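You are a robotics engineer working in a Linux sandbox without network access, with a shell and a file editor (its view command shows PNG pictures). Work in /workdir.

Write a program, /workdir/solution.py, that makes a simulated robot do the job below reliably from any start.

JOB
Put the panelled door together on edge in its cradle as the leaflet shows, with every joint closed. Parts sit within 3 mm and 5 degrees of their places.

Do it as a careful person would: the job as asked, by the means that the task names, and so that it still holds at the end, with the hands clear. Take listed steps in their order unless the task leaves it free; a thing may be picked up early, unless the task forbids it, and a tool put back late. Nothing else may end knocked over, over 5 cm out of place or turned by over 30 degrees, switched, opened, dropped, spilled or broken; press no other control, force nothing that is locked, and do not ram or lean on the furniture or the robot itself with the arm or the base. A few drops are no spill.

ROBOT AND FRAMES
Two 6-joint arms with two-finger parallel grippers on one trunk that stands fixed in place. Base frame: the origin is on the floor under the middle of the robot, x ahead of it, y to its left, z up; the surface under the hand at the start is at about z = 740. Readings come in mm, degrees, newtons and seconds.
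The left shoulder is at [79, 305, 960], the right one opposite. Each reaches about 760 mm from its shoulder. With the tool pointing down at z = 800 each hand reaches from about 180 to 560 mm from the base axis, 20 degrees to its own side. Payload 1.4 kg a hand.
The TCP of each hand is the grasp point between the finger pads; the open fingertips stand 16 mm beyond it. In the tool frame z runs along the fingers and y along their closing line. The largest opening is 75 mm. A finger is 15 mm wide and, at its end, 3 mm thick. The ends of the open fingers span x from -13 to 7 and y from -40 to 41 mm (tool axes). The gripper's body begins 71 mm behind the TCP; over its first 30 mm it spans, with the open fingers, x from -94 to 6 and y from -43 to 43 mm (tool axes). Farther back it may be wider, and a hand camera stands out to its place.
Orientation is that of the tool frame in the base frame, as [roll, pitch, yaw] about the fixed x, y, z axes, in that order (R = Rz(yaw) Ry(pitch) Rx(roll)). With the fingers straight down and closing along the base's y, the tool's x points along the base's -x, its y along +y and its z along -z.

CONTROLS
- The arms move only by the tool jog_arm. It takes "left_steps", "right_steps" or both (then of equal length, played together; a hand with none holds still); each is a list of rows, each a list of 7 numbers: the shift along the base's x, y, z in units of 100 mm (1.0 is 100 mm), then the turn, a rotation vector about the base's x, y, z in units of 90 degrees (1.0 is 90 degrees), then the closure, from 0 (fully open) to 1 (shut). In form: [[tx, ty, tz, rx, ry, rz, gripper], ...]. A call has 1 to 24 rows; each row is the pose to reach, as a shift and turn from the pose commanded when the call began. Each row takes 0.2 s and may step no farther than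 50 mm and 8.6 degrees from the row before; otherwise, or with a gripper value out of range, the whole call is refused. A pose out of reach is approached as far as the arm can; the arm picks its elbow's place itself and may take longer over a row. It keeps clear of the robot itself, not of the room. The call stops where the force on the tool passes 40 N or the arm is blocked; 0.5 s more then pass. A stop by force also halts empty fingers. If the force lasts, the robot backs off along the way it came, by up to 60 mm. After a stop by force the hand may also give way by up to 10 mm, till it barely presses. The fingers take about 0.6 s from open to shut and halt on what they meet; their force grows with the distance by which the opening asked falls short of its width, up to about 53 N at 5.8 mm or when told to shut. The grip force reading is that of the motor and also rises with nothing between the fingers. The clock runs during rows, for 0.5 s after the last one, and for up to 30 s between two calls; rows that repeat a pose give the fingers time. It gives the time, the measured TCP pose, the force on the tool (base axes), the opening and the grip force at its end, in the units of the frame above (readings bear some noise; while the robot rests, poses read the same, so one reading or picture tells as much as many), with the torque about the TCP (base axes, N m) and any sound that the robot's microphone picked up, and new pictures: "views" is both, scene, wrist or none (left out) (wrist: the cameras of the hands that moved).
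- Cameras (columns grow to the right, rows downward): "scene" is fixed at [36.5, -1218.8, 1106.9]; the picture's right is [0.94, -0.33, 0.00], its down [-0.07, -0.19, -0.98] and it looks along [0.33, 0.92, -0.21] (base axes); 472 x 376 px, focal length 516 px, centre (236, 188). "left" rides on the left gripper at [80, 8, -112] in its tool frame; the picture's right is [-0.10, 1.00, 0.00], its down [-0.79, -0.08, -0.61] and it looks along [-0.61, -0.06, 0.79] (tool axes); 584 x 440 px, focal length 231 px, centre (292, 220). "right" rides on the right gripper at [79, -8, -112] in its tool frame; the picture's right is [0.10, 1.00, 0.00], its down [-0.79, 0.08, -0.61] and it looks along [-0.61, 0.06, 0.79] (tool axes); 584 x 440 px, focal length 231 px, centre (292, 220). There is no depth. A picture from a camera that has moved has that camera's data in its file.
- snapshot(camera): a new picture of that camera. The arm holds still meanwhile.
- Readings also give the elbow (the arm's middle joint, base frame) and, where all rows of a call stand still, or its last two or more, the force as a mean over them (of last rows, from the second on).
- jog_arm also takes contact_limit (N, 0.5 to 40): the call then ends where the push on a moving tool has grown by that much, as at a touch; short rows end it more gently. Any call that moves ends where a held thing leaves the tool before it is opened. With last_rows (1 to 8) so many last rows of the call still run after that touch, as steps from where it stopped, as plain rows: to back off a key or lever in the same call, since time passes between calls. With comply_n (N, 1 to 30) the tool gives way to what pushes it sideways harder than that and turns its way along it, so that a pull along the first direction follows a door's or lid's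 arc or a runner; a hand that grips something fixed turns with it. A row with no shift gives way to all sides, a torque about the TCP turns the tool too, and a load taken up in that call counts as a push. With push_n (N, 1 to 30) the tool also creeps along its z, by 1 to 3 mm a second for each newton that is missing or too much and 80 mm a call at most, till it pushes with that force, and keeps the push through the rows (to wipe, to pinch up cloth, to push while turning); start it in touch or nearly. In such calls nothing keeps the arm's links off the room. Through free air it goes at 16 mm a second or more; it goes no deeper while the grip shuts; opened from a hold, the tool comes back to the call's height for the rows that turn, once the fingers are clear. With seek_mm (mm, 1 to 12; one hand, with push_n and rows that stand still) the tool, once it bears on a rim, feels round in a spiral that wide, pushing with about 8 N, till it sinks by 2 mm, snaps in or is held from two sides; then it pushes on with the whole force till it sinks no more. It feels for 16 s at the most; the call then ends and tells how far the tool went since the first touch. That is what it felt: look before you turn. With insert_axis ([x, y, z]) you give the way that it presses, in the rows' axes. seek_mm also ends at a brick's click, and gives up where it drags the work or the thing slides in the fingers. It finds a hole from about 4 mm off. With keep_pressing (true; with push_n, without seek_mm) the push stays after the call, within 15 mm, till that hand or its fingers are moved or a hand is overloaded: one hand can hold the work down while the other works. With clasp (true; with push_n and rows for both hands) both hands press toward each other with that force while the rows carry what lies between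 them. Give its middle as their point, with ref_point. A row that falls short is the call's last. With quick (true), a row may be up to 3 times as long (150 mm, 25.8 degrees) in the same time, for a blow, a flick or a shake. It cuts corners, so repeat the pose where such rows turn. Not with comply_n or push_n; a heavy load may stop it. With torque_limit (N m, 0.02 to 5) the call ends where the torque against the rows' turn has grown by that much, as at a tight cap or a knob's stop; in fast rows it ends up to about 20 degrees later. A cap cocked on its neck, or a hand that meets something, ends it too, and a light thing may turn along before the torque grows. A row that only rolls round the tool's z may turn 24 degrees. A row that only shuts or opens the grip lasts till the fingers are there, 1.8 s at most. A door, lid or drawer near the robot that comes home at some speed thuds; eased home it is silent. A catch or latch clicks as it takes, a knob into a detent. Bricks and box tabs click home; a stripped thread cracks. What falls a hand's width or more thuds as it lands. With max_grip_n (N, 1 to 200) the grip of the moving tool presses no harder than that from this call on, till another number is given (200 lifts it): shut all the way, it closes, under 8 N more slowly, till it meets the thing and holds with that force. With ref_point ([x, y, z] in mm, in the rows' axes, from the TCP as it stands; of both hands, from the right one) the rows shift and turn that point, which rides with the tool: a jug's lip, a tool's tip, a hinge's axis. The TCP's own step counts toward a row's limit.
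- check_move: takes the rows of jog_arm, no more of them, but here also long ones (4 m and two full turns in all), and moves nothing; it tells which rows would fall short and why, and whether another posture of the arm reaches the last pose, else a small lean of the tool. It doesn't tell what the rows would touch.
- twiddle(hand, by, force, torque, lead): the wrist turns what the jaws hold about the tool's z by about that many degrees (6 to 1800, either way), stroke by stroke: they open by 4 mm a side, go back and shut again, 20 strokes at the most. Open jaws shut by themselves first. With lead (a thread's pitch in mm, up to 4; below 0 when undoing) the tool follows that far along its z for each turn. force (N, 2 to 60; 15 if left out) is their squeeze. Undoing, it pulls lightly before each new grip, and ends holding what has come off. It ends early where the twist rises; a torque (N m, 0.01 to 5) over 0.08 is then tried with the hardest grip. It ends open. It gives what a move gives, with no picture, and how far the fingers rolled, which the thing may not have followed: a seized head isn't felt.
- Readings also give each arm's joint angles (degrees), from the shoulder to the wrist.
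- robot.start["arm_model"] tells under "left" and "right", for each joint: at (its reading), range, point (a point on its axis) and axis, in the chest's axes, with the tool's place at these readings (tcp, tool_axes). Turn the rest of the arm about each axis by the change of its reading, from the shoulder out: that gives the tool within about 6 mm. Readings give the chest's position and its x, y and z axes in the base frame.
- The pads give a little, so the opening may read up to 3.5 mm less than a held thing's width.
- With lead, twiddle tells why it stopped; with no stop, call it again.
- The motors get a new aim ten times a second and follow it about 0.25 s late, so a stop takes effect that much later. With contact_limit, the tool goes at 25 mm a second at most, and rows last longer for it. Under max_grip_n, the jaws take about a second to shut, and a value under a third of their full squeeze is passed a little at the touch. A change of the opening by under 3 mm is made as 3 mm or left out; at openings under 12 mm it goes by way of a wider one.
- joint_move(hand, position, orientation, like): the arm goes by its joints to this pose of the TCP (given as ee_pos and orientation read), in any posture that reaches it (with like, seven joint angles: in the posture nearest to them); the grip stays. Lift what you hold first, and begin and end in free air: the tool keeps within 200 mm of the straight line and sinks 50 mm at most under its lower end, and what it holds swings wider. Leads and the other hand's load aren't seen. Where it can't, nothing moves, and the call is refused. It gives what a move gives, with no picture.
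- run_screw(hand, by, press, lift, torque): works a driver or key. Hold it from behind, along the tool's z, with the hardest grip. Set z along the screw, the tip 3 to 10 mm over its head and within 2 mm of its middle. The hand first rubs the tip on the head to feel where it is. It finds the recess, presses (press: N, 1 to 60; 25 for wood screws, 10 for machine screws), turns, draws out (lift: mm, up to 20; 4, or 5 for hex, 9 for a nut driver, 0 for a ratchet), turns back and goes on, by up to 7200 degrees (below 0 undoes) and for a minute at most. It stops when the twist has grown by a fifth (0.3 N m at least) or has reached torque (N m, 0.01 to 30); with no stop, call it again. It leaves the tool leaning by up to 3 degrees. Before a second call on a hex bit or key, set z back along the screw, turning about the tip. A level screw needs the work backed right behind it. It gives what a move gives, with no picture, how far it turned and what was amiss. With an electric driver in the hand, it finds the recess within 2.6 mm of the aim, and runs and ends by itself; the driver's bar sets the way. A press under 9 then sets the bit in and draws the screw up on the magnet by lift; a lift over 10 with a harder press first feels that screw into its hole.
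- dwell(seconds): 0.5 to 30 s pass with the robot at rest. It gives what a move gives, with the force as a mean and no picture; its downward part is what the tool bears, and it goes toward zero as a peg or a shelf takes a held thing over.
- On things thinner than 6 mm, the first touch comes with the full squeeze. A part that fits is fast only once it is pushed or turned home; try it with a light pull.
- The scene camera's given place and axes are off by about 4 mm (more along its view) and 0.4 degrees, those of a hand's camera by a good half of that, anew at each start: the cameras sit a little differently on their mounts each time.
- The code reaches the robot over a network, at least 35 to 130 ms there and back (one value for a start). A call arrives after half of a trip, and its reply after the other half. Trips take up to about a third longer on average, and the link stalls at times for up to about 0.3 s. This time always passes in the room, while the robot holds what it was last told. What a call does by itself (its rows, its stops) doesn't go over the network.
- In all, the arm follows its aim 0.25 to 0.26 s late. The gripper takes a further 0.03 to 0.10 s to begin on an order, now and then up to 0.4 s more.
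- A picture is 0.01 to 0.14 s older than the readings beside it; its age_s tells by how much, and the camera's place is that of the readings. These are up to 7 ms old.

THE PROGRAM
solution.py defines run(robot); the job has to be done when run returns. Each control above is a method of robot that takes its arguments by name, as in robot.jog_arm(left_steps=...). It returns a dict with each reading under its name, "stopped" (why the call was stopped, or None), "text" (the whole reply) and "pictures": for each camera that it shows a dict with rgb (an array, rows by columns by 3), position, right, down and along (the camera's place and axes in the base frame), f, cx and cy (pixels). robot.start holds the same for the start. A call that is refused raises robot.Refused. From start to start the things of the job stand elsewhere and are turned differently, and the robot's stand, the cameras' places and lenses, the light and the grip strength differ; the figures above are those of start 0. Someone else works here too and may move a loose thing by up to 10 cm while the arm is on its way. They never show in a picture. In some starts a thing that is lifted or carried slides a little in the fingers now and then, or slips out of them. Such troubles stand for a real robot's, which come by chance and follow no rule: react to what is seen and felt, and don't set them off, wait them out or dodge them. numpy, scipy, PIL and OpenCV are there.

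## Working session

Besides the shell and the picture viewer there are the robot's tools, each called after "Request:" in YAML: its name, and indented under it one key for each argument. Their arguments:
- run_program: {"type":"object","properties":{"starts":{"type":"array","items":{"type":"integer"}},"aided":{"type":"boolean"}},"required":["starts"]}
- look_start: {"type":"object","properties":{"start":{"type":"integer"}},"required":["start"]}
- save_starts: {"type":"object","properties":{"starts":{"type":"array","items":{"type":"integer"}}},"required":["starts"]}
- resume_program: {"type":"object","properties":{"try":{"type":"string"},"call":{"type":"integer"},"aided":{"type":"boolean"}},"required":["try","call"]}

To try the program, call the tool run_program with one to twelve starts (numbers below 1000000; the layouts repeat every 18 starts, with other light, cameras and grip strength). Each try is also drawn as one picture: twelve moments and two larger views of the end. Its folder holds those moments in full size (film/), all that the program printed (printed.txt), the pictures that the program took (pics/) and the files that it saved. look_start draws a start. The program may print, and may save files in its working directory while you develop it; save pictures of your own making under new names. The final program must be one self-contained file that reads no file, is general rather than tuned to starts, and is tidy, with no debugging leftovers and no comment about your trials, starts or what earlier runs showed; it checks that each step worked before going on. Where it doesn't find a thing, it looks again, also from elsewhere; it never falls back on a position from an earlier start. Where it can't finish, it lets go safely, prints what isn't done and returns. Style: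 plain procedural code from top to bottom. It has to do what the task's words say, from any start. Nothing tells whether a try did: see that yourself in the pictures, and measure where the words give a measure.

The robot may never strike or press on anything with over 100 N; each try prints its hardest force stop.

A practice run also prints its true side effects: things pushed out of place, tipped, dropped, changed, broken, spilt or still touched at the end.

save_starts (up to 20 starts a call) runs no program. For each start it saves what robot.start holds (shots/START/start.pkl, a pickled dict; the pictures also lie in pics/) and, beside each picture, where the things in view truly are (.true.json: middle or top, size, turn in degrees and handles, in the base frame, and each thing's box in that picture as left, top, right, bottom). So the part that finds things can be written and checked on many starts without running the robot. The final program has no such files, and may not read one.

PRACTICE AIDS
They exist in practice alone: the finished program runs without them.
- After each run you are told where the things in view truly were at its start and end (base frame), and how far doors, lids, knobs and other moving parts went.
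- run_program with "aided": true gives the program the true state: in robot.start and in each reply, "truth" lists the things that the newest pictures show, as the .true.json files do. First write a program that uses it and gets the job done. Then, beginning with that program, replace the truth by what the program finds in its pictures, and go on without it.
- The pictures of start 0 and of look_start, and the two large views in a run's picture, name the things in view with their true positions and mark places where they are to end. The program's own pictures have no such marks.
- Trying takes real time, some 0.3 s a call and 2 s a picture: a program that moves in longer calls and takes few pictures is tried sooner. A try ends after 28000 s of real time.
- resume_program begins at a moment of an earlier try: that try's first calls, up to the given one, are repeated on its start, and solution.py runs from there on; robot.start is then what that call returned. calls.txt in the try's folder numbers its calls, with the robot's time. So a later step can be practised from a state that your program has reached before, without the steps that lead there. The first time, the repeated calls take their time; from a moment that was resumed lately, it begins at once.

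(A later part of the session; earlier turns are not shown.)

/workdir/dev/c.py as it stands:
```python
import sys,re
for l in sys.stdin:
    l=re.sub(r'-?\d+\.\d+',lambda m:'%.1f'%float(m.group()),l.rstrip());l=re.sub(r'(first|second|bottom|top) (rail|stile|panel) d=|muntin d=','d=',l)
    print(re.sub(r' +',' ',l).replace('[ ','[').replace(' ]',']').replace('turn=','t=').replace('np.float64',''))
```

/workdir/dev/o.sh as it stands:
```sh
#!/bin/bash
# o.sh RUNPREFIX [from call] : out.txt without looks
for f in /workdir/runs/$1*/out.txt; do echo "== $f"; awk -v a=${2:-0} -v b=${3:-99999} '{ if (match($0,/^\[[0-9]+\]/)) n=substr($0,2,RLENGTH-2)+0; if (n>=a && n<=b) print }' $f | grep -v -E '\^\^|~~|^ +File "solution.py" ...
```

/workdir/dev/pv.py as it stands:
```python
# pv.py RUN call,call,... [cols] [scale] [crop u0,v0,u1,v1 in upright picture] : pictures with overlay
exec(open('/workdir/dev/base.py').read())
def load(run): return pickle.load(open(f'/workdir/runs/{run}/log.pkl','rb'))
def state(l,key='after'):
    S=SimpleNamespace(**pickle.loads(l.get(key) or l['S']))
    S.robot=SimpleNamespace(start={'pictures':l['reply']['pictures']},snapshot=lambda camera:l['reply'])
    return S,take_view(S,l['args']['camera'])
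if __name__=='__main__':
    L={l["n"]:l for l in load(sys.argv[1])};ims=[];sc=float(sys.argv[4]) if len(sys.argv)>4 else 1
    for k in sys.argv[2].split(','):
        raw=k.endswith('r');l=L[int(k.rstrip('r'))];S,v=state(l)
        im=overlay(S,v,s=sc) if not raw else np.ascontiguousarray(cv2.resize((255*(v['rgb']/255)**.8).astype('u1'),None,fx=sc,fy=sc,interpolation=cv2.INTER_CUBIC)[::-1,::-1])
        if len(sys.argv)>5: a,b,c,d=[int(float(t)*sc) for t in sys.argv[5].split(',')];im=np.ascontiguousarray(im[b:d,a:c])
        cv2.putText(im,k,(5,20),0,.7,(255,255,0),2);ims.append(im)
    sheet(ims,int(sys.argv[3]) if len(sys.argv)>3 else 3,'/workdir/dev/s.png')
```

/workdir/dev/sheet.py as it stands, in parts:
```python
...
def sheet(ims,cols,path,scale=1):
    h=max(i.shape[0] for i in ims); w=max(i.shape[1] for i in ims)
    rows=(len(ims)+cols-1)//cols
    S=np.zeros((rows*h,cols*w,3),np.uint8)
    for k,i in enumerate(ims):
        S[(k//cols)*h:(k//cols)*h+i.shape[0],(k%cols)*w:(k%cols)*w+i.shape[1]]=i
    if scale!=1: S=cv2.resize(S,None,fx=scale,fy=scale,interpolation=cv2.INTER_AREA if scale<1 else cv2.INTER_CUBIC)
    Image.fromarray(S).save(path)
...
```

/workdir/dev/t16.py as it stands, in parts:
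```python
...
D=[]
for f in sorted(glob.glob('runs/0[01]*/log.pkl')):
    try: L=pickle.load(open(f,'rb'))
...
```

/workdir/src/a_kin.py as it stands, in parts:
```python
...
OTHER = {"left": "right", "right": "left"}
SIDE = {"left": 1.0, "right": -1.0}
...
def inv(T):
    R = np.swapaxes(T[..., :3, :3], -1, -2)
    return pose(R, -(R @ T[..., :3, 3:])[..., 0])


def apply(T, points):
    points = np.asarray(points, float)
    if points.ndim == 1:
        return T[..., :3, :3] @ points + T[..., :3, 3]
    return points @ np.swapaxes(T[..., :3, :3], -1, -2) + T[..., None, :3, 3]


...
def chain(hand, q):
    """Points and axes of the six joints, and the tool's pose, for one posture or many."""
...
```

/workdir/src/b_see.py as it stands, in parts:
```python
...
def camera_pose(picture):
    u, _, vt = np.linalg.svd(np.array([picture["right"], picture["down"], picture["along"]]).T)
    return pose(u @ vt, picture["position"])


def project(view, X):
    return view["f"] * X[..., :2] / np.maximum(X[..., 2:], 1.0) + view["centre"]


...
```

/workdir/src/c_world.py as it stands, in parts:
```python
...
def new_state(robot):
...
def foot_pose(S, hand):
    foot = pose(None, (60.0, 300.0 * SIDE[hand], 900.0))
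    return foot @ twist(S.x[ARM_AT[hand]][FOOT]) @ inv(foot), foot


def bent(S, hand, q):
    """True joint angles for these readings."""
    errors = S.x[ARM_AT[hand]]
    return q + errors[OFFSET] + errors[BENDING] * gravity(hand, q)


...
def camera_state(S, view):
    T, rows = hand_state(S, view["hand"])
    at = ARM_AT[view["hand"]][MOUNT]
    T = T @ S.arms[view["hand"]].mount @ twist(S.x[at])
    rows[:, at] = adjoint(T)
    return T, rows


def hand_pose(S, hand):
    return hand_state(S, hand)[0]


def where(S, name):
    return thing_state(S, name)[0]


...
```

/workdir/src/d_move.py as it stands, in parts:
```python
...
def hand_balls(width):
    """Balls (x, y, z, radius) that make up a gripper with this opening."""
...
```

View /workdir/dev/s.png

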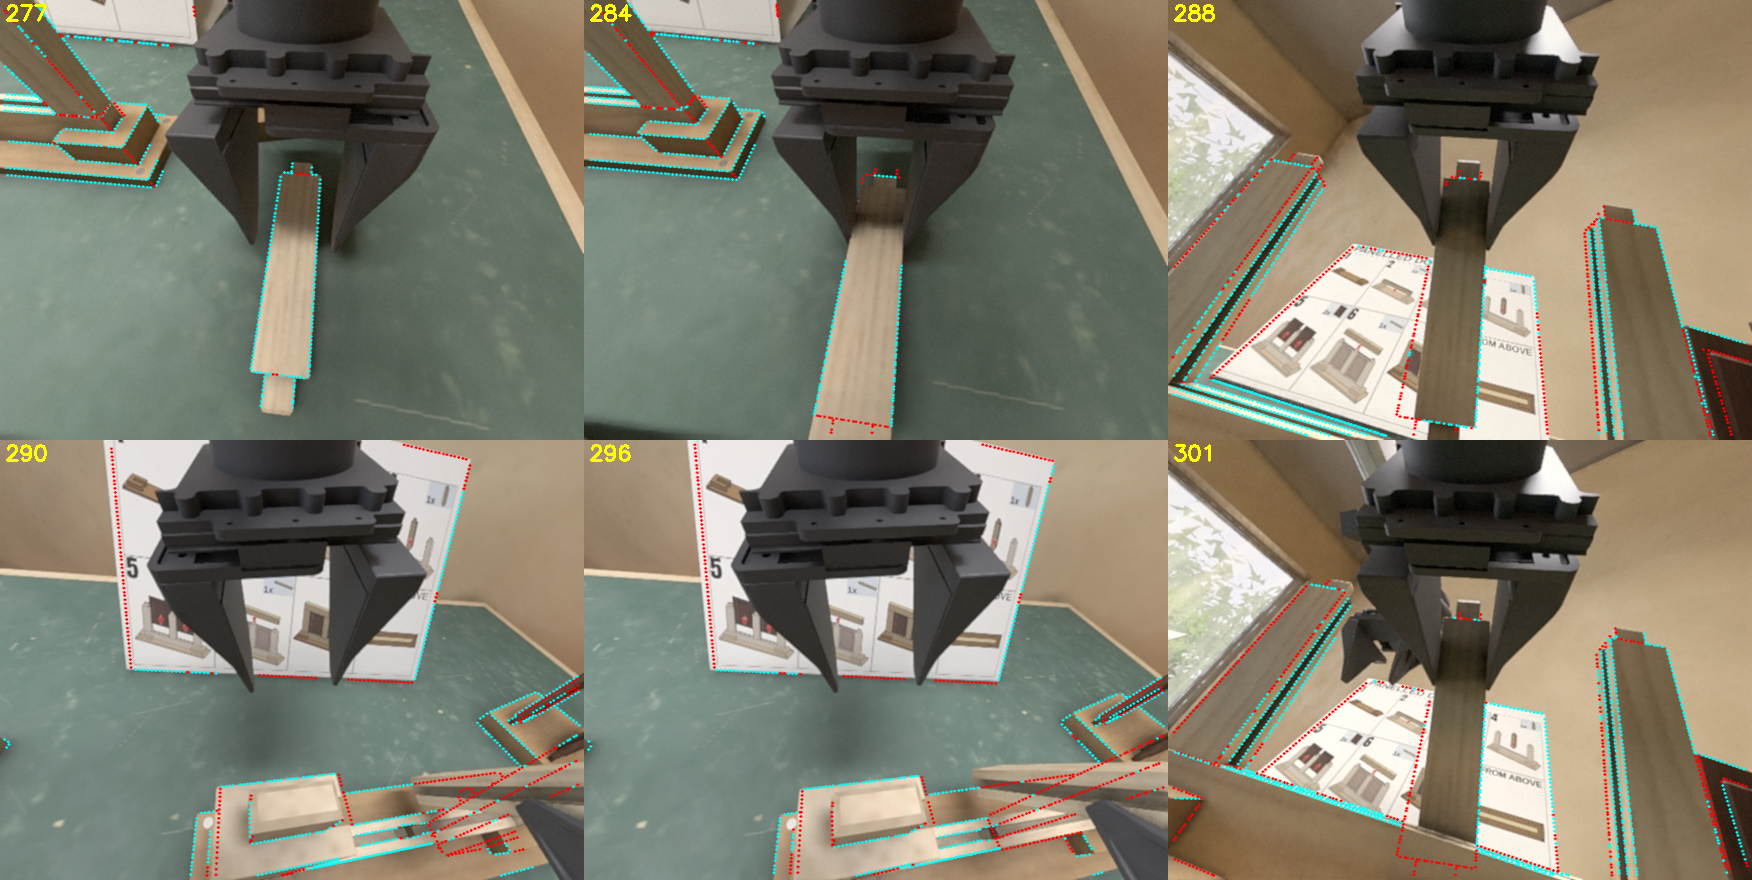

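```bash
cd /workdir; cat > dev/t26.py <<'EOF'
# hand in part frame over calls : t26.py RUN name hand a b
exec(open('/workdir/dev/pv.py').read().split("if __name__")[0])
L={l['n']:l for l in load(sys.argv[1])};name,h=sys.argv[2:4]
for n in range(int(sys.argv[4]),int(sys.argv[5])+1):
    S=SimpleNamespace(**pickle.loads(L[n+1]['S']));l=L[n];r=l['reply']
    G=inv(where(S,name))@hand_pose(S,h);T=hand_pose(S,h)
    tips=apply(T,np.array([(x,y,16) for x in(-13,7) for y in(-20,20)]))[:,2].min()-740
    print(n,l['name'][:4],'G',G[:3,3].round(1),'z',G[:3,2].round(2),'tip %.1f'%tips,'part',(where(S,name)[:3,3]).round(1),r.get(h+'_force',''),r.get(h+'_width',''),r.get(h+'_finger_force',''),r.get('sound',''))
EOF
python3 dev/t26.py 027_start31 muntin right 272 290; python3 dev/t26.py 027_start31 "first rail" right 120 129
```

```text
272 snap G [-53.7   1.1  -5.6] z [ 0.97  0.01 -0.26] tip 44.7 part [ 267.7 -333.1  750. ]    
273 jog_ G [-35.7  -1.2   7.1] z [ 0.98 -0.01 -0.19] tip 27.4 part [ 267.7 -333.1  750. ] [0.5, -1.0, 4.4] 49.6 0.0 
274 jog_ G [-35.4  -1.8   7. ] z [ 0.98 -0.01 -0.19] tip 27.0 part [ 267.7 -333.1  750. ] [1.4, 0.0, 5.2] 49.6 0.1 
275 jog_ G [-35.   -1.6   6.9] z [ 0.98 -0.01 -0.19] tip 26.6 part [ 267.7 -333.1  750. ] [0.1, 1.1, 7.9] 49.6 0.1 
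276 jog_ G [-34.6  -1.2   6.8] z [ 0.98 -0.01 -0.19] tip 26.3 part [ 267.7 -333.1  750. ] [-1.0, 1.5, 8.2] 49.6 0.2 
277 snap G [-35.3   0.1   9. ] z [ 0.98 -0.   -0.18] tip 27.1 part [ 267.4 -333.2  750. ]    
278 jog_ G [-15.9  -3.4  21.4] z [ 0.99 -0.02 -0.11] tip 8.1 part [ 267.4 -333.2  750. ] [-1.9, 2.2, 13.0] 49.6 0.1 
279 jog_ G [-15.   -2.9  22.2] z [ 0.99 -0.02 -0.1 ] tip 7.5 part [ 267.4 -333.2  750. ] [-1.5, 2.9, 12.8] 49.6 0.1 
280 jog_ G [-12.8  -3.   23.6] z [ 1.   -0.02 -0.09] tip 5.4 part [ 267.4 -333.2  750. ] [-3.1, 1.5, 13.3] 49.6 0.1 
281 jog_ G [-11.7  -3.6  23.2] z [ 1.   -0.02 -0.08] tip 4.3 part [ 267.4 -333.2  750. ] [-2.6, 2.7, 13.7] 49.6 0.0 
282 jog_ G [-11.7   0.   23.3] z [ 1.   -0.   -0.08] tip 4.3 part [ 267.4 -337.2  750.1] [-1.8, 3.2, 13.1] 31.3 51.8 
283 jog_ G [-11.7   0.   23.3] z [ 1.   -0.   -0.08] tip 26.7 part [ 241.9 -336.7  775.5] [4.3, 0.0, -2.6] 31.3 51.9 
284 snap G [-15.9   0.3  21.4] z [ 1.   -0.   -0.07] tip 27.3 part [ 244.1 -336.5  771.8]    
285 jog_ G [-15.9   0.3  21.4] z [ 1.   -0.   -0.07] tip 95.3 part [ 245.9 -359.8  842.8] [0.1, 0.9, -3.4] 31.0 51.3 
286 jog_ G [-15.9   0.3  21.4] z [ 1.   -0.   -0.07] tip 209.5 part [ 408.4 -272.2  949.6] [4.2, 1.0, 0.7] 31.0 51.9 
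287 jog_ G [-15.9   0.3  21.4] z [ 1.   -0.   -0.07] tip 144.1 part [362.5 -53.7 873.2] [-2.1, -2.6, 1.9] 31.0 50.8 
288 snap G [-16.7   0.2  21.4] z [ 1.   -0.   -0.04] tip 144.2 part [364.  -53.9 872.8]    
289 jog_ G [-16.7   0.2  21.4] z [ 1.   -0.   -0.04] tip 144.8 part [364.6 -53.2 873.3] [-2.5, -3.4, 2.5] 31.0 51.0 
290 snap G [-16.7   0.2  21.4] z [ 1.   -0.01 -0.04] tip 144.8 part [364.6 -53.8 873.3]    
120 jog_ G [-32.4   0.1  -9.9] z [ 0.97 -0.   -0.25] tip 23.8 part [ 261.  -249.   750.1] [1.3, -0.4, 1.1] 53.9 0.1 
121 snap G [-32.4   0.4  -9. ] z [ 0.97  0.   -0.25] tip 23.8 part [ 260.9 -248.9  750.2]    
122 jog_ G [-11.3  -0.3 -20. ] z [ 0.96 -0.01 -0.27] tip 2.5 part [ 260.9 -248.9  750.2] [1.3, 0.1, 1.9] 53.9 0.0 
123 jog_ G [-11.6   1.6 -15.8] z [ 0.97  0.   -0.26] tip 3.0 part [ 260.9 -248.9  750.2] [-3.6, 0.9, 1.9] 53.9 0.1 
124 jog_ G [-11.3   0.8 -17.3] z [ 0.97 -0.   -0.26] tip 2.6 part [ 260.9 -248.9  750.2] [2.9, 1.1, 0.5] 53.9 0.1 
125 jog_ G [-11.3  -0.  -17.3] z [ 0.97 -0.   -0.26] tip 2.6 part [ 261.1 -248.2  750.2] [1.0, 0.5, -0.4] 35.6 52.1 
126 jog_ G [-11.3   0.  -17.3] z [ 0.97 -0.   -0.26] tip 29.5 part [ 260.3 -248.7  777.1] [-0.7, 0.2, -3.9] 35.6 52.1 
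127 snap G [-11.   -0.1 -17.4] z [ 0.97  0.02 -0.25] tip 29.6 part [ 260.9 -248.8  777.3]    
128 jog_ G [-11.   -0.1 -17.4] z [ 0.97  0.02 -0.25] tip 130.0 part [367.4  86.1 898.4] [-1.8, -4.6, 0.3] 35.6 52.0 
129 snap G [-12.3  -0.  -17.2] z [ 0.97  0.03 -0.23] tip 129.2 part [368.7  85.7 897.2]    
```

```bash
cd /workdir; cat > /tmp/t.py <<'EOF'
exec(open('/workdir/dev/pv.py').read().split("if __name__")[0])
L={l['n']:l for l in load('027_start31')}
for n in (271,273,274,276,278,281,283):
    S=SimpleNamespace(**pickle.loads(L[n+1]['S']));a=S.arms['right'];r=L[n]['reply']
    T=hand_pose(S,'right')
    print(n,a.q.round(1),(a.aim-a.q).round(1),a.sag.round(1),T[:3,3].round(),'cam',apply(T,(88,0,-123)).round(),r['right_torque'])
print(L[281]['reply']['text'])
pts=chain('right',a.q)[0];print(pts)
EOF
python3 /tmp/t.py; ls runs/027_start31/film
```

```text
271 [ -5.8  24.7 123.5  46.   91.4  -5. ] [ 0.2  0.9  0.2 -0.4 -0.5 -0.3] [-0.   0.1 -0.6  0.2  0.   0.2] [ 261. -332.  804.] cam [ 208. -332.  945.] [-0.05, 0.1, -0.04]
273 [ -5.8  25.9 125.   38.9  91.9  -4.7] [0.  2.4 1.2 1.3 0.7 0.6] [-0.1  1.   0.   1.1  0.   0.2] [ 275. -334.  786.] cam [ 211. -333.  923.] [0.07, -0.1, 0.03]
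274 [ -5.9  25.9 125.1  38.8  92.2  -4.5] [-0.3  3.3  1.7  3.5  0.5  0.5] [-0.1  1.5  0.4  1.7 -0.   0.1] [ 275. -335.  785.] cam [ 211. -332.  923.] [0.05, -0.26, 0.06]
276 [ -5.9  26.1 125.1  38.8  91.7  -4.7] [-0.5  4.1  2.3  4.7 -0.5 -0.4] [-0.2  2.4  1.   2.5  0.1  0.1] [ 274. -334.  785.] cam [ 211. -333.  922.] [-0.09, -0.39, 0.02]
278 [ -5.8  27.5 127.   30.8  92.3  -4.8] [-1.   6.6  3.3  6.5  0.6 -0.3] [-0.4  2.5  1.8  2.5  0.   0.1] [ 289. -337.  766.] cam [ 214. -333.  897.] [-0.01, -0.62, -0.04]
281 [ -5.8  27.3 128.1  28.6  92.2  -5.1] [-1.2  7.1  3.4 10.6  0.5 -0.2] [-0.8  2.5  2.4  2.5  0.   0.2] [ 291. -337.  762.] cam [ 213. -334.  892.] [-0.04, -0.92, -0.09]
283 [ -6.7  23.8 128.   37.   92.1  -5.4] [-0.1 -0.7  0.1  2.   0.7 -0. ] [-0.5  1.6  1.9  1.6  0.   0.3] [ 266. -337.  785.] cam [ 201. -334.  921.] [0.04, -0.14, -0.01]
t: 467.1
left_ee_pos: [231.2, 488.1, 1017.3]
left_orientation: [-178.7, 14.0, -131.7]
left_force: [2.4, 1.4, 0.0]
left_mean force: [2.19, 1.67, 0.95]
left_torque: [0.05, 0.01, 0.04]
left_width: 49.6
left_finger_force: 0.0
left_joint angles: [-48.5, -6.6, 0.0, 101.5, 71.1, 88.7, -0.2]
left_elbow: [52.9, 292.2, 1222.0]
right_ee_pos: [294.9, -334.2, 760.5]
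right_orientation: [-178.2, -4.2, 179.3]
right_force: [-2.6, 2.7, 13.7]
right_mean force: [-2.28, 2.65, 12.92]
right_torque: [-0.04, -0.92, -0.09]
right_width: 49.6
right_finger_force: 0.0
right_joint angles: [-5.8, 27.3, 0.0, 128.0, 28.7, 92.2, -5.1]
right_elbow: [201.1, -314.1, 1194.0]
right joints allow a turn about the tool's z of: [100.0, -100.0]
the right forearm leant on something, up to 27 N
chest position: [-0.3, 0.1, 960.1]
chest axes: [[1.0, 0.0, 0.0005], [0.0, 1.0, -0.0004], [-0.0005, 0.0004, 1.0]]
[[  60.   -300.    960.  ]
 [  79.86 -302.35  960.  ]
 [ 185.81 -314.86 1201.49]
 [ 353.33 -334.64 1013.95]
 [ 342.03 -333.3   940.83]
 [ 342.03 -333.3   940.83]]
00_0s.png
01_38s.png
02_64s.png
03_101s.png
04_158s.png
05_200s.png
06_281s.png
07_354s.png
08_491s.png
09_677s.png
10_753s.png
11_875s.png
```

```bash
cd /workdir; cat > dev/t27.py <<'EOF'
# unusual reply lines : t27.py RUNGLOB
import pickle,glob,sys,re,collections
for f in sorted(glob.glob('/workdir/runs/'+sys.argv[1]+'*/log.pkl')):
    out=collections.defaultdict(list)
    for l in pickle.load(open(f,'rb')):
        if l['name']=='snapshot': continue
        for x in l['reply']['text'].split('\n'):
            if not re.match(r'(t:|left_|right_|chest|(left|right) joints allow|$)',x): out[re.sub(r'-?[\d.]+','#',x)[:150]].append((l['n'],*re.findall(r'(\d+) N',x)))
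    for k,v in out.items(): print(f.split('/')[3],k,len(v),str(v[:8]).replace(',)',')').replace("'",''))
EOF
python3 dev/t27.py 02[4-7]; cat > /tmp/t.py <<'EOF'
exec(open('/workdir/dev/pv.py').read().split("if __name__")[0])
import types
ims=[]
def balls(S,hand):
    points,axes,T=chain(hand,bent(S,hand,S.arms[hand].q[None]));b=hand_balls(round(S.arms[hand].width))
    upper, fore = (points[:, k, None] + np.linspace(0, 1, 5)[:, None] * (points[:, k + 1] - points[:, k])[:, None] for k in (1, 2))
    motor = points[:, 4:5] + 42 * SIDE[hand] * axes[:, 4:5]
    return apply(foot_pose(S, hand)[0], np.concatenate([apply(T,b[:,:3]), upper[:, 2:4], fore, motor], 1))[0],np.r_[b[:, 3], 40, 40, 55, 45, 45, 45, 52, 36]
c=[]
for run in ('027_start31','025_start31','025_start19'):
  for l in load(run):
    if l['name']!='snapshot' or 'after' not in l: continue
    S,v=state(l);o=OTHER[v['hand']];p,r=balls(S,o);X=apply(inv(camera_state(S,v)[0]),p);uv=project(v,X)
    if X[-1,2]>100 and 60<uv[-1,0]<520 and 50<uv[-1,1]<390 and not v['mask'][int(uv[-1,1]),int(uv[-1,0])]:
        im=np.ascontiguousarray((255*(v['rgb']/255)**.6).astype('u1'))
        for u,x,rr in zip(uv,X,r):
            if x[2]>30 and rr>5: cv2.circle(im,tuple(u.astype(int)),int(rr*v['f']/x[2]),(0,255,0) if rr!=36 else (255,0,0),1)
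        c.append((run,l['n'],im[::-1,::-1].copy()))
print([(a,b) for a,b,_ in c])
sheet([x[2] for x in c[::max(1,len(c)//3)][:3]],3,'/workdir/dev/s.png')
EOF
python3 /tmp/t.py
```

```text
025_start31 the right forearm leant on something, up to # N 1 [(73, 5)]
027_start31 the right forearm leant on something, up to # N 11 [(273, 7), (274, 10), (275, 12), (276, 14), (278, 25), (279, 27), (280, 27), (281, 27)]
[('027_start31', 134), ('027_start31', 141), ('027_start31', 145), ('027_start31', 151), ('027_start31', 159), ('027_start31', 163), ('027_start31', 166), ('027_start31', 174), ('027_start31', 178), ('027_start31', 184), ('027_start31', 226), ('027_start31', 229), ('027_start31', 237), ('027_start31', 244), ('027_start31', 248), ('027_start31', 256), ('027_start31', 261), ('027_start31', 266), ('027_start31', 354), ('027_start31', 446), ('027_start31', 504), ('025_start31', 85), ('025_start31', 93), ('025_start31', 99), ('025_start31', 107), ('025_start31', 112), ('025_start31', 119), ('025_start31', 124), ('025_start31', 132), ('025_start31', 136), ('025_start31', 141), ('025_start31', 163), ('025_start31', 166), ('025_start31', 172)]
```

View /workdir/dev/s.png

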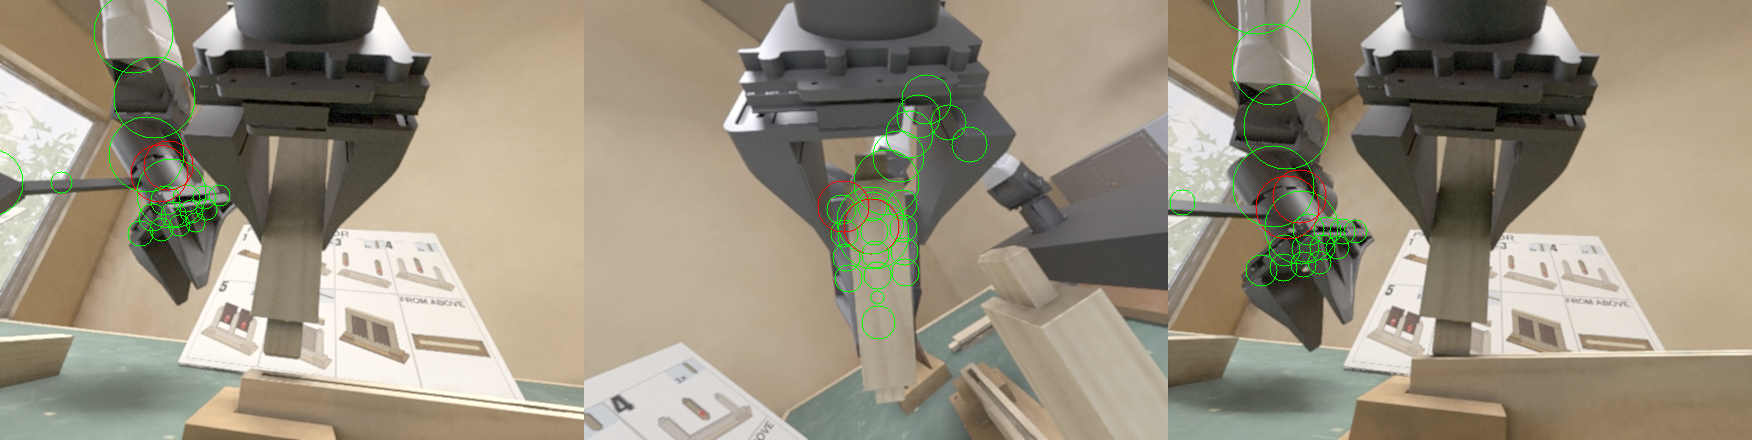

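```bash
cd /workdir; cat > /tmp/t.py <<'EOF'
exec(open('/workdir/dev/pv.py').read().split("if __name__")[0])
ims=[]
for s in (0,3,7):
    st=pickle.load(open(f'shots/{s}/start.pkl','rb'));S=new_state(SimpleNamespace(start=st));pic=st['pictures']['scene'];C=camera_pose(pic)
    v={'f':pic['f'],'centre':np.array([pic['cx'],pic['cy']])-.5};k=4
    im=cv2.resize((255*(np.array(pic['rgb'])/255)**.6).astype('u1'),None,fx=k,fy=k,interpolation=cv2.INTER_CUBIC)
    hand='right';points,axes,T=chain(hand,bent(S,hand,S.arms[hand].q[None]));b=hand_balls(75)
    upper, fore = (points[:, k, None] + np.linspace(0, 1, 5)[:, None] * (points[:, k + 1] - points[:, k])[:, None] for k in (1, 2))
    motor = points[:, 4:5] + 42 * SIDE[hand] * axes[:, 4:5]
    p,r=np.concatenate([apply(T,b[:,:3]), upper[:, 2:4], fore, motor], 1)[0],np.r_[b[:, 3], 40, 40, 55, 45, 45, 45, 52, 36]
    X=apply(inv(C),p);uv=(project(v,X)+.5)*k
    for u,x,rr in zip(uv,X,r): cv2.circle(im,tuple(u.astype(int)),int(k*rr*v['f']/x[2]),(0,255,0) if rr!=36 else (255,0,0),1)
    u,w=uv[-1].astype(int);im=np.pad(im,((400,400),(400,400),(0,0)));ims.append(im[w+100:w+860,u:u+600].copy())
sheet(ims,3,'/workdir/dev/s.png')
EOF
python3 /tmp/t.py
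```

```text
(no output)
```

View /workdir/dev/s.png

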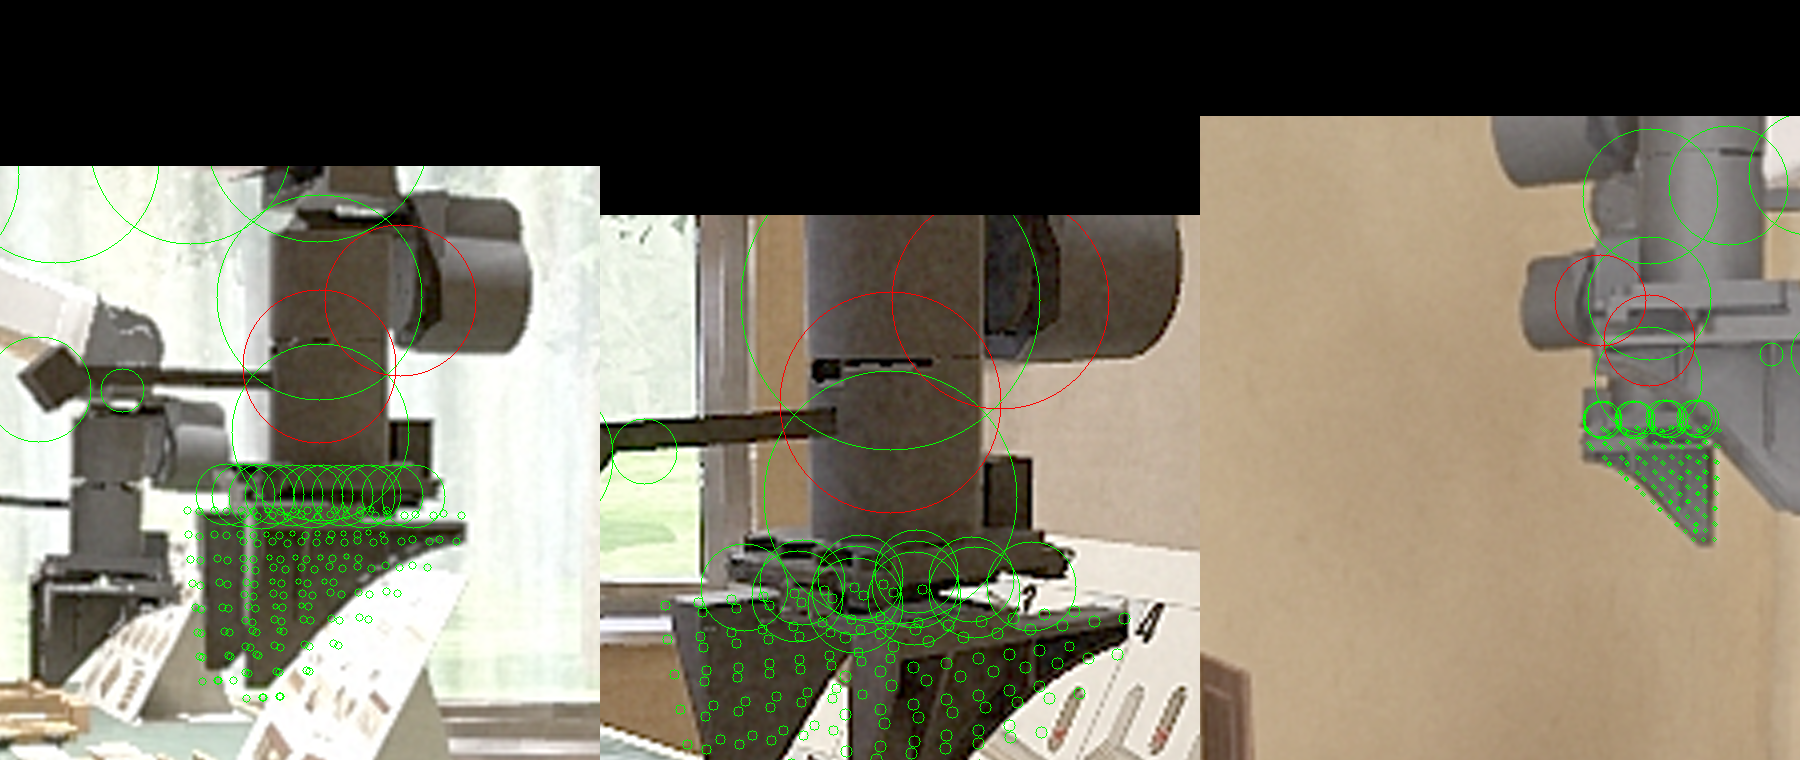

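```bash
cd /workdir; dev/o.sh 027_start31 127 207 | python3 dev/c.py | sed 's/ w=.*//'; dev/o.sh 027_start31 345 375 | python3 dev/c.py| sed 's/ w=.*//'
```

```text
== /workdir/runs/027_start31/out.txt
[127] MARK fetched first rail t=217.0 cpu=2 real=41
[131] REFIT first rail None (121, (0.5)) [-3.0 0.1 0.9] [-0.1 -1.5 0.8]
[133] place d=[-1.1 1.4 27.5] t=[0.2 0.0 0.1] F=[-1.2 -0.4 1.6]
[135] watch d=[0.3 0.0 27.0] t=[0.2 0.1 0.1] F=[-1.2 -0.4 1.6]
[138] place d=[0.3 0.3 21.8] t=[0.0 0.0 0.1] F=[-0.0 0.4 1.6]
[139] press [0. 0. 0.] d=[1.1 -1.7 17.7] t=[-0.2 -0.6 -0.7] F=[-1.1 -0.2 3.7]
[140] press [-0. -0. -8.] d=[1.0 -0.2 15.9] t=[0.1 -0.7 -0.5] F=[-1.8 -2.7 10.7]
[142] watch d=[0.2 -1.5 17.4] t=[-0.2 -0.5 -0.4] F=[-1.8 -2.7 10.7]
[143] press [0. 0. 0.] d=[0.0 -1.0 18.9] t=[-0.1 -0.5 -0.5] F=[0.0 -1.4 -2.8]
[143] watch d=[0.0 -1.0 18.9] t=[-0.1 -0.5 -0.5] F=[0.0 -1.4 -2.8]
[144] press [0. 0. 3.] d=[1.6 5.0 28.8] t=[1.3 -0.8 -0.6] F=[0.0 -1.0 -3.6]
[146] watch d=[2.5 4.5 27.8] t=[1.1 -1.0 -0.5] F=[0.0 -1.0 -3.6]
[150] place d=[0.1 -2.3 23.0] t=[-0.5 0.2 -0.2] F=[0.1 -0.4 -3.7]
[152] watch d=[-0.9 -2.4 22.0] t=[-0.6 0.5 0.3] F=[0.1 -0.4 -3.7]
[156] place d=[1.2 0.8 25.3] t=[0.3 -0.2 -0.1] F=[-1.2 -5.5 1.0]
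[157] press [0. 0. 0.] d=[2.2 2.0 18.5] t=[0.7 -0.6 -0.4] F=[-0.1 -0.1 3.1]
[158] press [-0. -0. -8.] d=[2.1 3.5 18.0] t=[1.1 -0.9 -0.4] F=[0.2 0.7 10.]
[160] watch d=[3.2 2.8 18.4] t=[1.0 -0.7 -0.5] F=[0.2 0.7 10.]
[161] press [0. 0. 0.] d=[2.0 3.4 19.0] t=[1.0 -0.5 -0.3] F=[1.0 0.3 -2.8]
[161] watch d=[2.0 3.4 19.0] t=[1.0 -0.5 -0.3] F=[1.0 0.3 -2.8]
[162] press [0. 0. 3.] d=[4.4 10.8 32.1] t=[2.8 -1.1 -0.4] F=[0.2 -1.0 -3.7]
[164] watch d=[6.0 9.2 32.4] t=[2.7 -1.4 -0.8] F=[0.2 -1.0 -3.7]
[165] place d=[1.2 1.5 25.8] t=[-0.1 -0.2 -0.1] F=[1.8 4.3 -2.8]
[167] watch d=[1.4 0.0 25.2] t=[-0.3 -0.1 -0.2] F=[1.8 4.3 -2.8]
[171] place d=[-0.2 0.6 22.8] t=[0.0 0.0 0.2] F=[-0.4 -2.2 1.4]
[172] press [0. 0. 0.] d=[1.0 -1.3 17.7] t=[-0.1 -0.6 -0.6] F=[-1.2 -0.6 3.7]
[173] press [-0. -0. -8.] d=[1.5 -0.8 17.0] t=[0.3 -1.0 -0.6] F=[-0.8 -0.3 9.5]
[175] watch d=[0.3 -1.6 17.5] t=[0. -0.7 -0.6] F=[-0.8 -0.3 9.5]
[176] press [0. 0. 0.] d=[-0.3 -1.0 17.7] t=[0.0 -0.4 -0.5] F=[1.0 -1.3 -3.0]
[176] watch d=[-0.3 -1.0 17.7] t=[0.0 -0.4 -0.5] F=[1.0 -1.3 -3.0]
[177] press [0. 0. 3.] d=[1.3 3.8 27.9] t=[1.3 -0.9 -0.6] F=[0.5 -0.9 -3.5]
[179] watch d=[1.9 3.7 27.8] t=[1.3 -1.2 -0.6] F=[0.5 -0.9 -3.5]
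[183] place d=[-0.4 -0.6 22.5] t=[-0.5 0.3 0.1] F=[0.3 4.4 -2.9]
[185] watch d=[-0.9 -0.0 22.0] t=[-0.5 0.5 0.7] F=[0.3 4.4 -2.9]
[189] place d=[1.1 -0.5 24.0] t=[0.1 -0.2 -0.2] F=[0.3 -0.6 1.1]
[190] press [0. 0. 0.] d=[1.0 0.7 17.7] t=[0.2 -0.3 0.0] F=[-0.7 0.2 2.5]
[191] press [-0. -0. -8.] d=[-3.6 2.7 1.4] t=[0.8 1.5 0.8] F=[3.3 1. 3.6]
[193] REFIT first rail None (98, (0.4)) [2.1 -0.8 -0.8] [0.2 0.2 -0.2]
[193] watch d=[-0.9 2.5 0.9] t=[1.3 1.6 0.6] F=[3.3 1. 3.6]
[194] press [0. 0. -4.] d=[0.9 0.7 -0.6] t=[0.2 0.4 0.3] F=[-0.8 -4.1 5.2]
[195] press [-0. -0. -12.] d=[0.3 1.5 -1.8] t=[0.2 0.0 0.2] F=[0. -4.1 11.6]
[196] press [0. 0. -2.] d=[0.2 0.7 -0.7] t=[0. 0.1 0.1] F=[0.2 -2.1 0.2]
[198] watch d=[-0.2 -0.8 0.0] t=[-0.2 -0.3 -0.1] F=[0.2 -2.1 0.2]
[203] watch
[207] MARK done first rail t=327.7 cpu=11 real=114
== /workdir/runs/027_start31/out.txt
[345] place d=[3.8 1.2 148.8] t=[0.3 -11.1 0.2] F=[-3.1 -2.1 -4.8]
[346] press [0. 0. 0.] d=[5.8 1.2 145.5] t=[0.5 -11.6 -0.1] F=[4.3 4.5 3.8]
[348] watch d=[5.3 0.7 145.8] t=[0.3 -11.7 -0.0] F=[4.3 4.5 3.8]
[349] press [-2. 0. -3.] d=[-26.3 -13.5 131.2] t=[-2.1 -6.7 -1.2] F=[2.9 2.5 2.0]
[351] watch d=[-26.8 -13.7 131.3] t=[-2.1 -6.7 -1.1] F=[2.9 2.5 2.0]
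[352] press [-1. 0. -3.] d=[-23.9 -8.0 132.6] t=[-1.6 3.5 -0.1] F=[-6.6 -4.7 -6.3]
[353] press [-0. -0. -3.] d=[6.7 -8.1 133.3] t=[-1.4 -1.0 -0.6] F=[-3.8 -2.3 -3.3]
[355] watch d=[7.0 -9.6 132.3] t=[-1.6 -1.0 -0.5] F=[-3.8 -2.3 -3.3]
[356] press [0. 0. -0.5] d=[2.5 -4.2 111.8] t=[-0.7 -0.0 -0.5] F=[5.9 3.9 2.]
[358] watch d=[0.9 -4.7 111.1] t=[-0.8 0.1 -0.3] F=[5.9 3.9 2.]
[359] press [0. 0. -0.5] d=[2.0 -3.0 82.2] t=[-0.5 -0.1 -0.3] F=[6.2 4.7 2.1]
[361] watch d=[1.2 -3.8 81.3] t=[-0.6 -0.2 -0.2] F=[6.2 4.7 2.1]
[362] press [0. 0. -0.5] d=[2.3 -3.1 54.7] t=[-0.6 -0.2 -0.3] F=[5.5 3.8 1.5]
[364] watch d=[1.2 -3.1 54.0] t=[-0.4 -0.3 -0.1] F=[5.5 3.8 1.5]
[365] press [0. 0. -0.5] d=[2.5 -1.4 28.1] t=[-0.0 -0.6 -0.2] F=[1.7 0.7 1.5]
[367] watch d=[1.6 -2.2 27.8] t=[-0.1 -0.6 -0.1] F=[1.7 0.7 1.5]
[372] watch
[375] MARK done first panel t=615.6 cpu=31 real=292
[375] plan second panel rr c0.3 p0,52 dir89/40 h0.0
```

```bash
cd /workdir; dev/o.sh 027_start31 387 450 | python3 dev/c.py| sed 's/ w=.*//' | grep -v '\] place'; python3 dev/pv.py 027_start31 342r,343r,347r,348r 2 1.6
```

```text
== /workdir/runs/027_start31/out.txt
[387] MARK fetched second panel t=632.0 cpu=32 real=298
[396] watch d=[1.8 0.1 173.0] t=[0.2 -10.6 0.2] F=[-0.9 -1.5 -0.7]
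[402] watch d=[2.1 -1. 166.8] t=[-0.2 -11. 0.3] F=[1.0 0.9 -1.3]
[405] press [0. 0. 0.] d=[7.9 2.6 146.3] t=[0.8 -12.2 -0.2] F=[3.2 1.4 4.1]
[407] watch d=[7.3 1.2 146.1] t=[0.4 -12.3 -0.1] F=[3.2 1.4 4.1]
[408] press [-2. 0. -3.] d=[-10.0 -1.8 137.5] t=[-0.1 -9.4 -0.3] F=[5.4 1.4 3.9]
[410] watch d=[-11.0 -3. 137.2] t=[-0.3 -9.5 -0.4] F=[5.4 1.4 3.9]
[411] press [-1. 0. -3.] d=[-6.1 -2.8 130.3] t=[-1.1 0.8 0.3] F=[-4.8 -0.5 -5.2]
[412] press [-0. -0. -3.] d=[-1.1 -2.8 131.6] t=[-0.6 0.2 0.2] F=[-1.2 -0.5 -3.4]
[414] watch d=[-2. -3.3 130.5] t=[-0.8 0.2 0.5] F=[-1.2 -0.5 -3.4]
[415] press [0. 0. -0.5] d=[1.8 -1.0 104.1] t=[-0.5 -0.0 -0.1] F=[5.6 1.7 1.8]
[417] watch d=[0.7 -1.4 104.0] t=[-0.5 0.1 0.2] F=[5.6 1.7 1.8]
[418] press [0. 0. -0.5] d=[1.6 -1.1 69.1] t=[-0.3 -0.1 0.0] F=[5.4 2.7 1.]
[420] watch d=[0.4 -1.5 69.0] t=[-0.4 -0.1 0.2] F=[5.4 2.7 1.]
[421] press [0. 0. -0.5] d=[3.2 4.6 41.8] t=[1.0 -0.6 -0.4] F=[2.0 0.4 4.9]
[423] watch d=[2.4 3.1 41.4] t=[0.8 -0.7 -0.5] F=[2.0 0.4 4.9]
[424] press [0. 0. -0.5] d=[9.6 16.1 34.6] t=[4.4 -1.9 -1.0] F=[-0.8 -4.0 18.6]
[426] watch d=[9.1 15.4 34.6] t=[4.8 -1.6 -1.3] F=[-0.8 -4.0 18.6]
[427] press [0. 0. 0.] d=[15.2 14.1 157.8] t=[4.7 -2.9 -1.4] F=[-5.2 -1.0 -5.8]
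[427] watch d=[15.2 14.1 157.8] t=[4.7 -2.9 -1.4] F=[-5.2 -1.0 -5.8]
[431] watch d=[0.8 -3.2 172.4] t=[-1.4 -10.2 -0.5] F=[-2.2 -1.5 -4.3]
[435] watch d=[2.1 -0.2 167.3] t=[-0.2 -10.9 0.4] F=[3.8 2.7 2.8]
[438] press [0. 0. 0.] d=[3.7 0.7 141.1] t=[0.2 -11.2 -0.1] F=[3.7 2.0 2.9]
[440] watch d=[2.4 -0.4 141.0] t=[-0.0 -11.2 0.1] F=[3.7 2.0 2.9]
[441] press [-2. 0. -3.] d=[-11.3 0.3 137.2] t=[0.4 -9.3 -0.1] F=[5.8 1.1 3.9]
[443] watch d=[-11.2 -0.8 137.4] t=[0.3 -9.7 0.0] F=[5.8 1.1 3.9]
[444] press [-1. 0. -3.] d=[-7.5 -1.9 131.9] t=[-0.6 0.8 0.4] F=[-4.9 -0.4 -5.1]
[445] press [-0. -0. -3.] d=[-1.2 -2.9 129.9] t=[-0.5 0.6 -0.4] F=[-3.3 -0.1 -3.3]
[446] REFIT second panel (107, (0.4)) (72, (0.6)) [-0.1 2.7 -2.9] [1.4 0.0 -0.2]
[447] watch d=[-1.4 -3.4 129.2] t=[-0.7 0.4 -0.4] F=[-3.3 -0.1 -3.3]
[448] press [0. 0. -0.5] d=[2.3 -0.9 103.7] t=[-0.2 -0.1 -0.1] F=[5.3 2.1 1.7]
[450] watch d=[1.3 -1.4 103.6] t=[-0.4 -0.1 0.4] F=[5.3 2.1 1.7]
```

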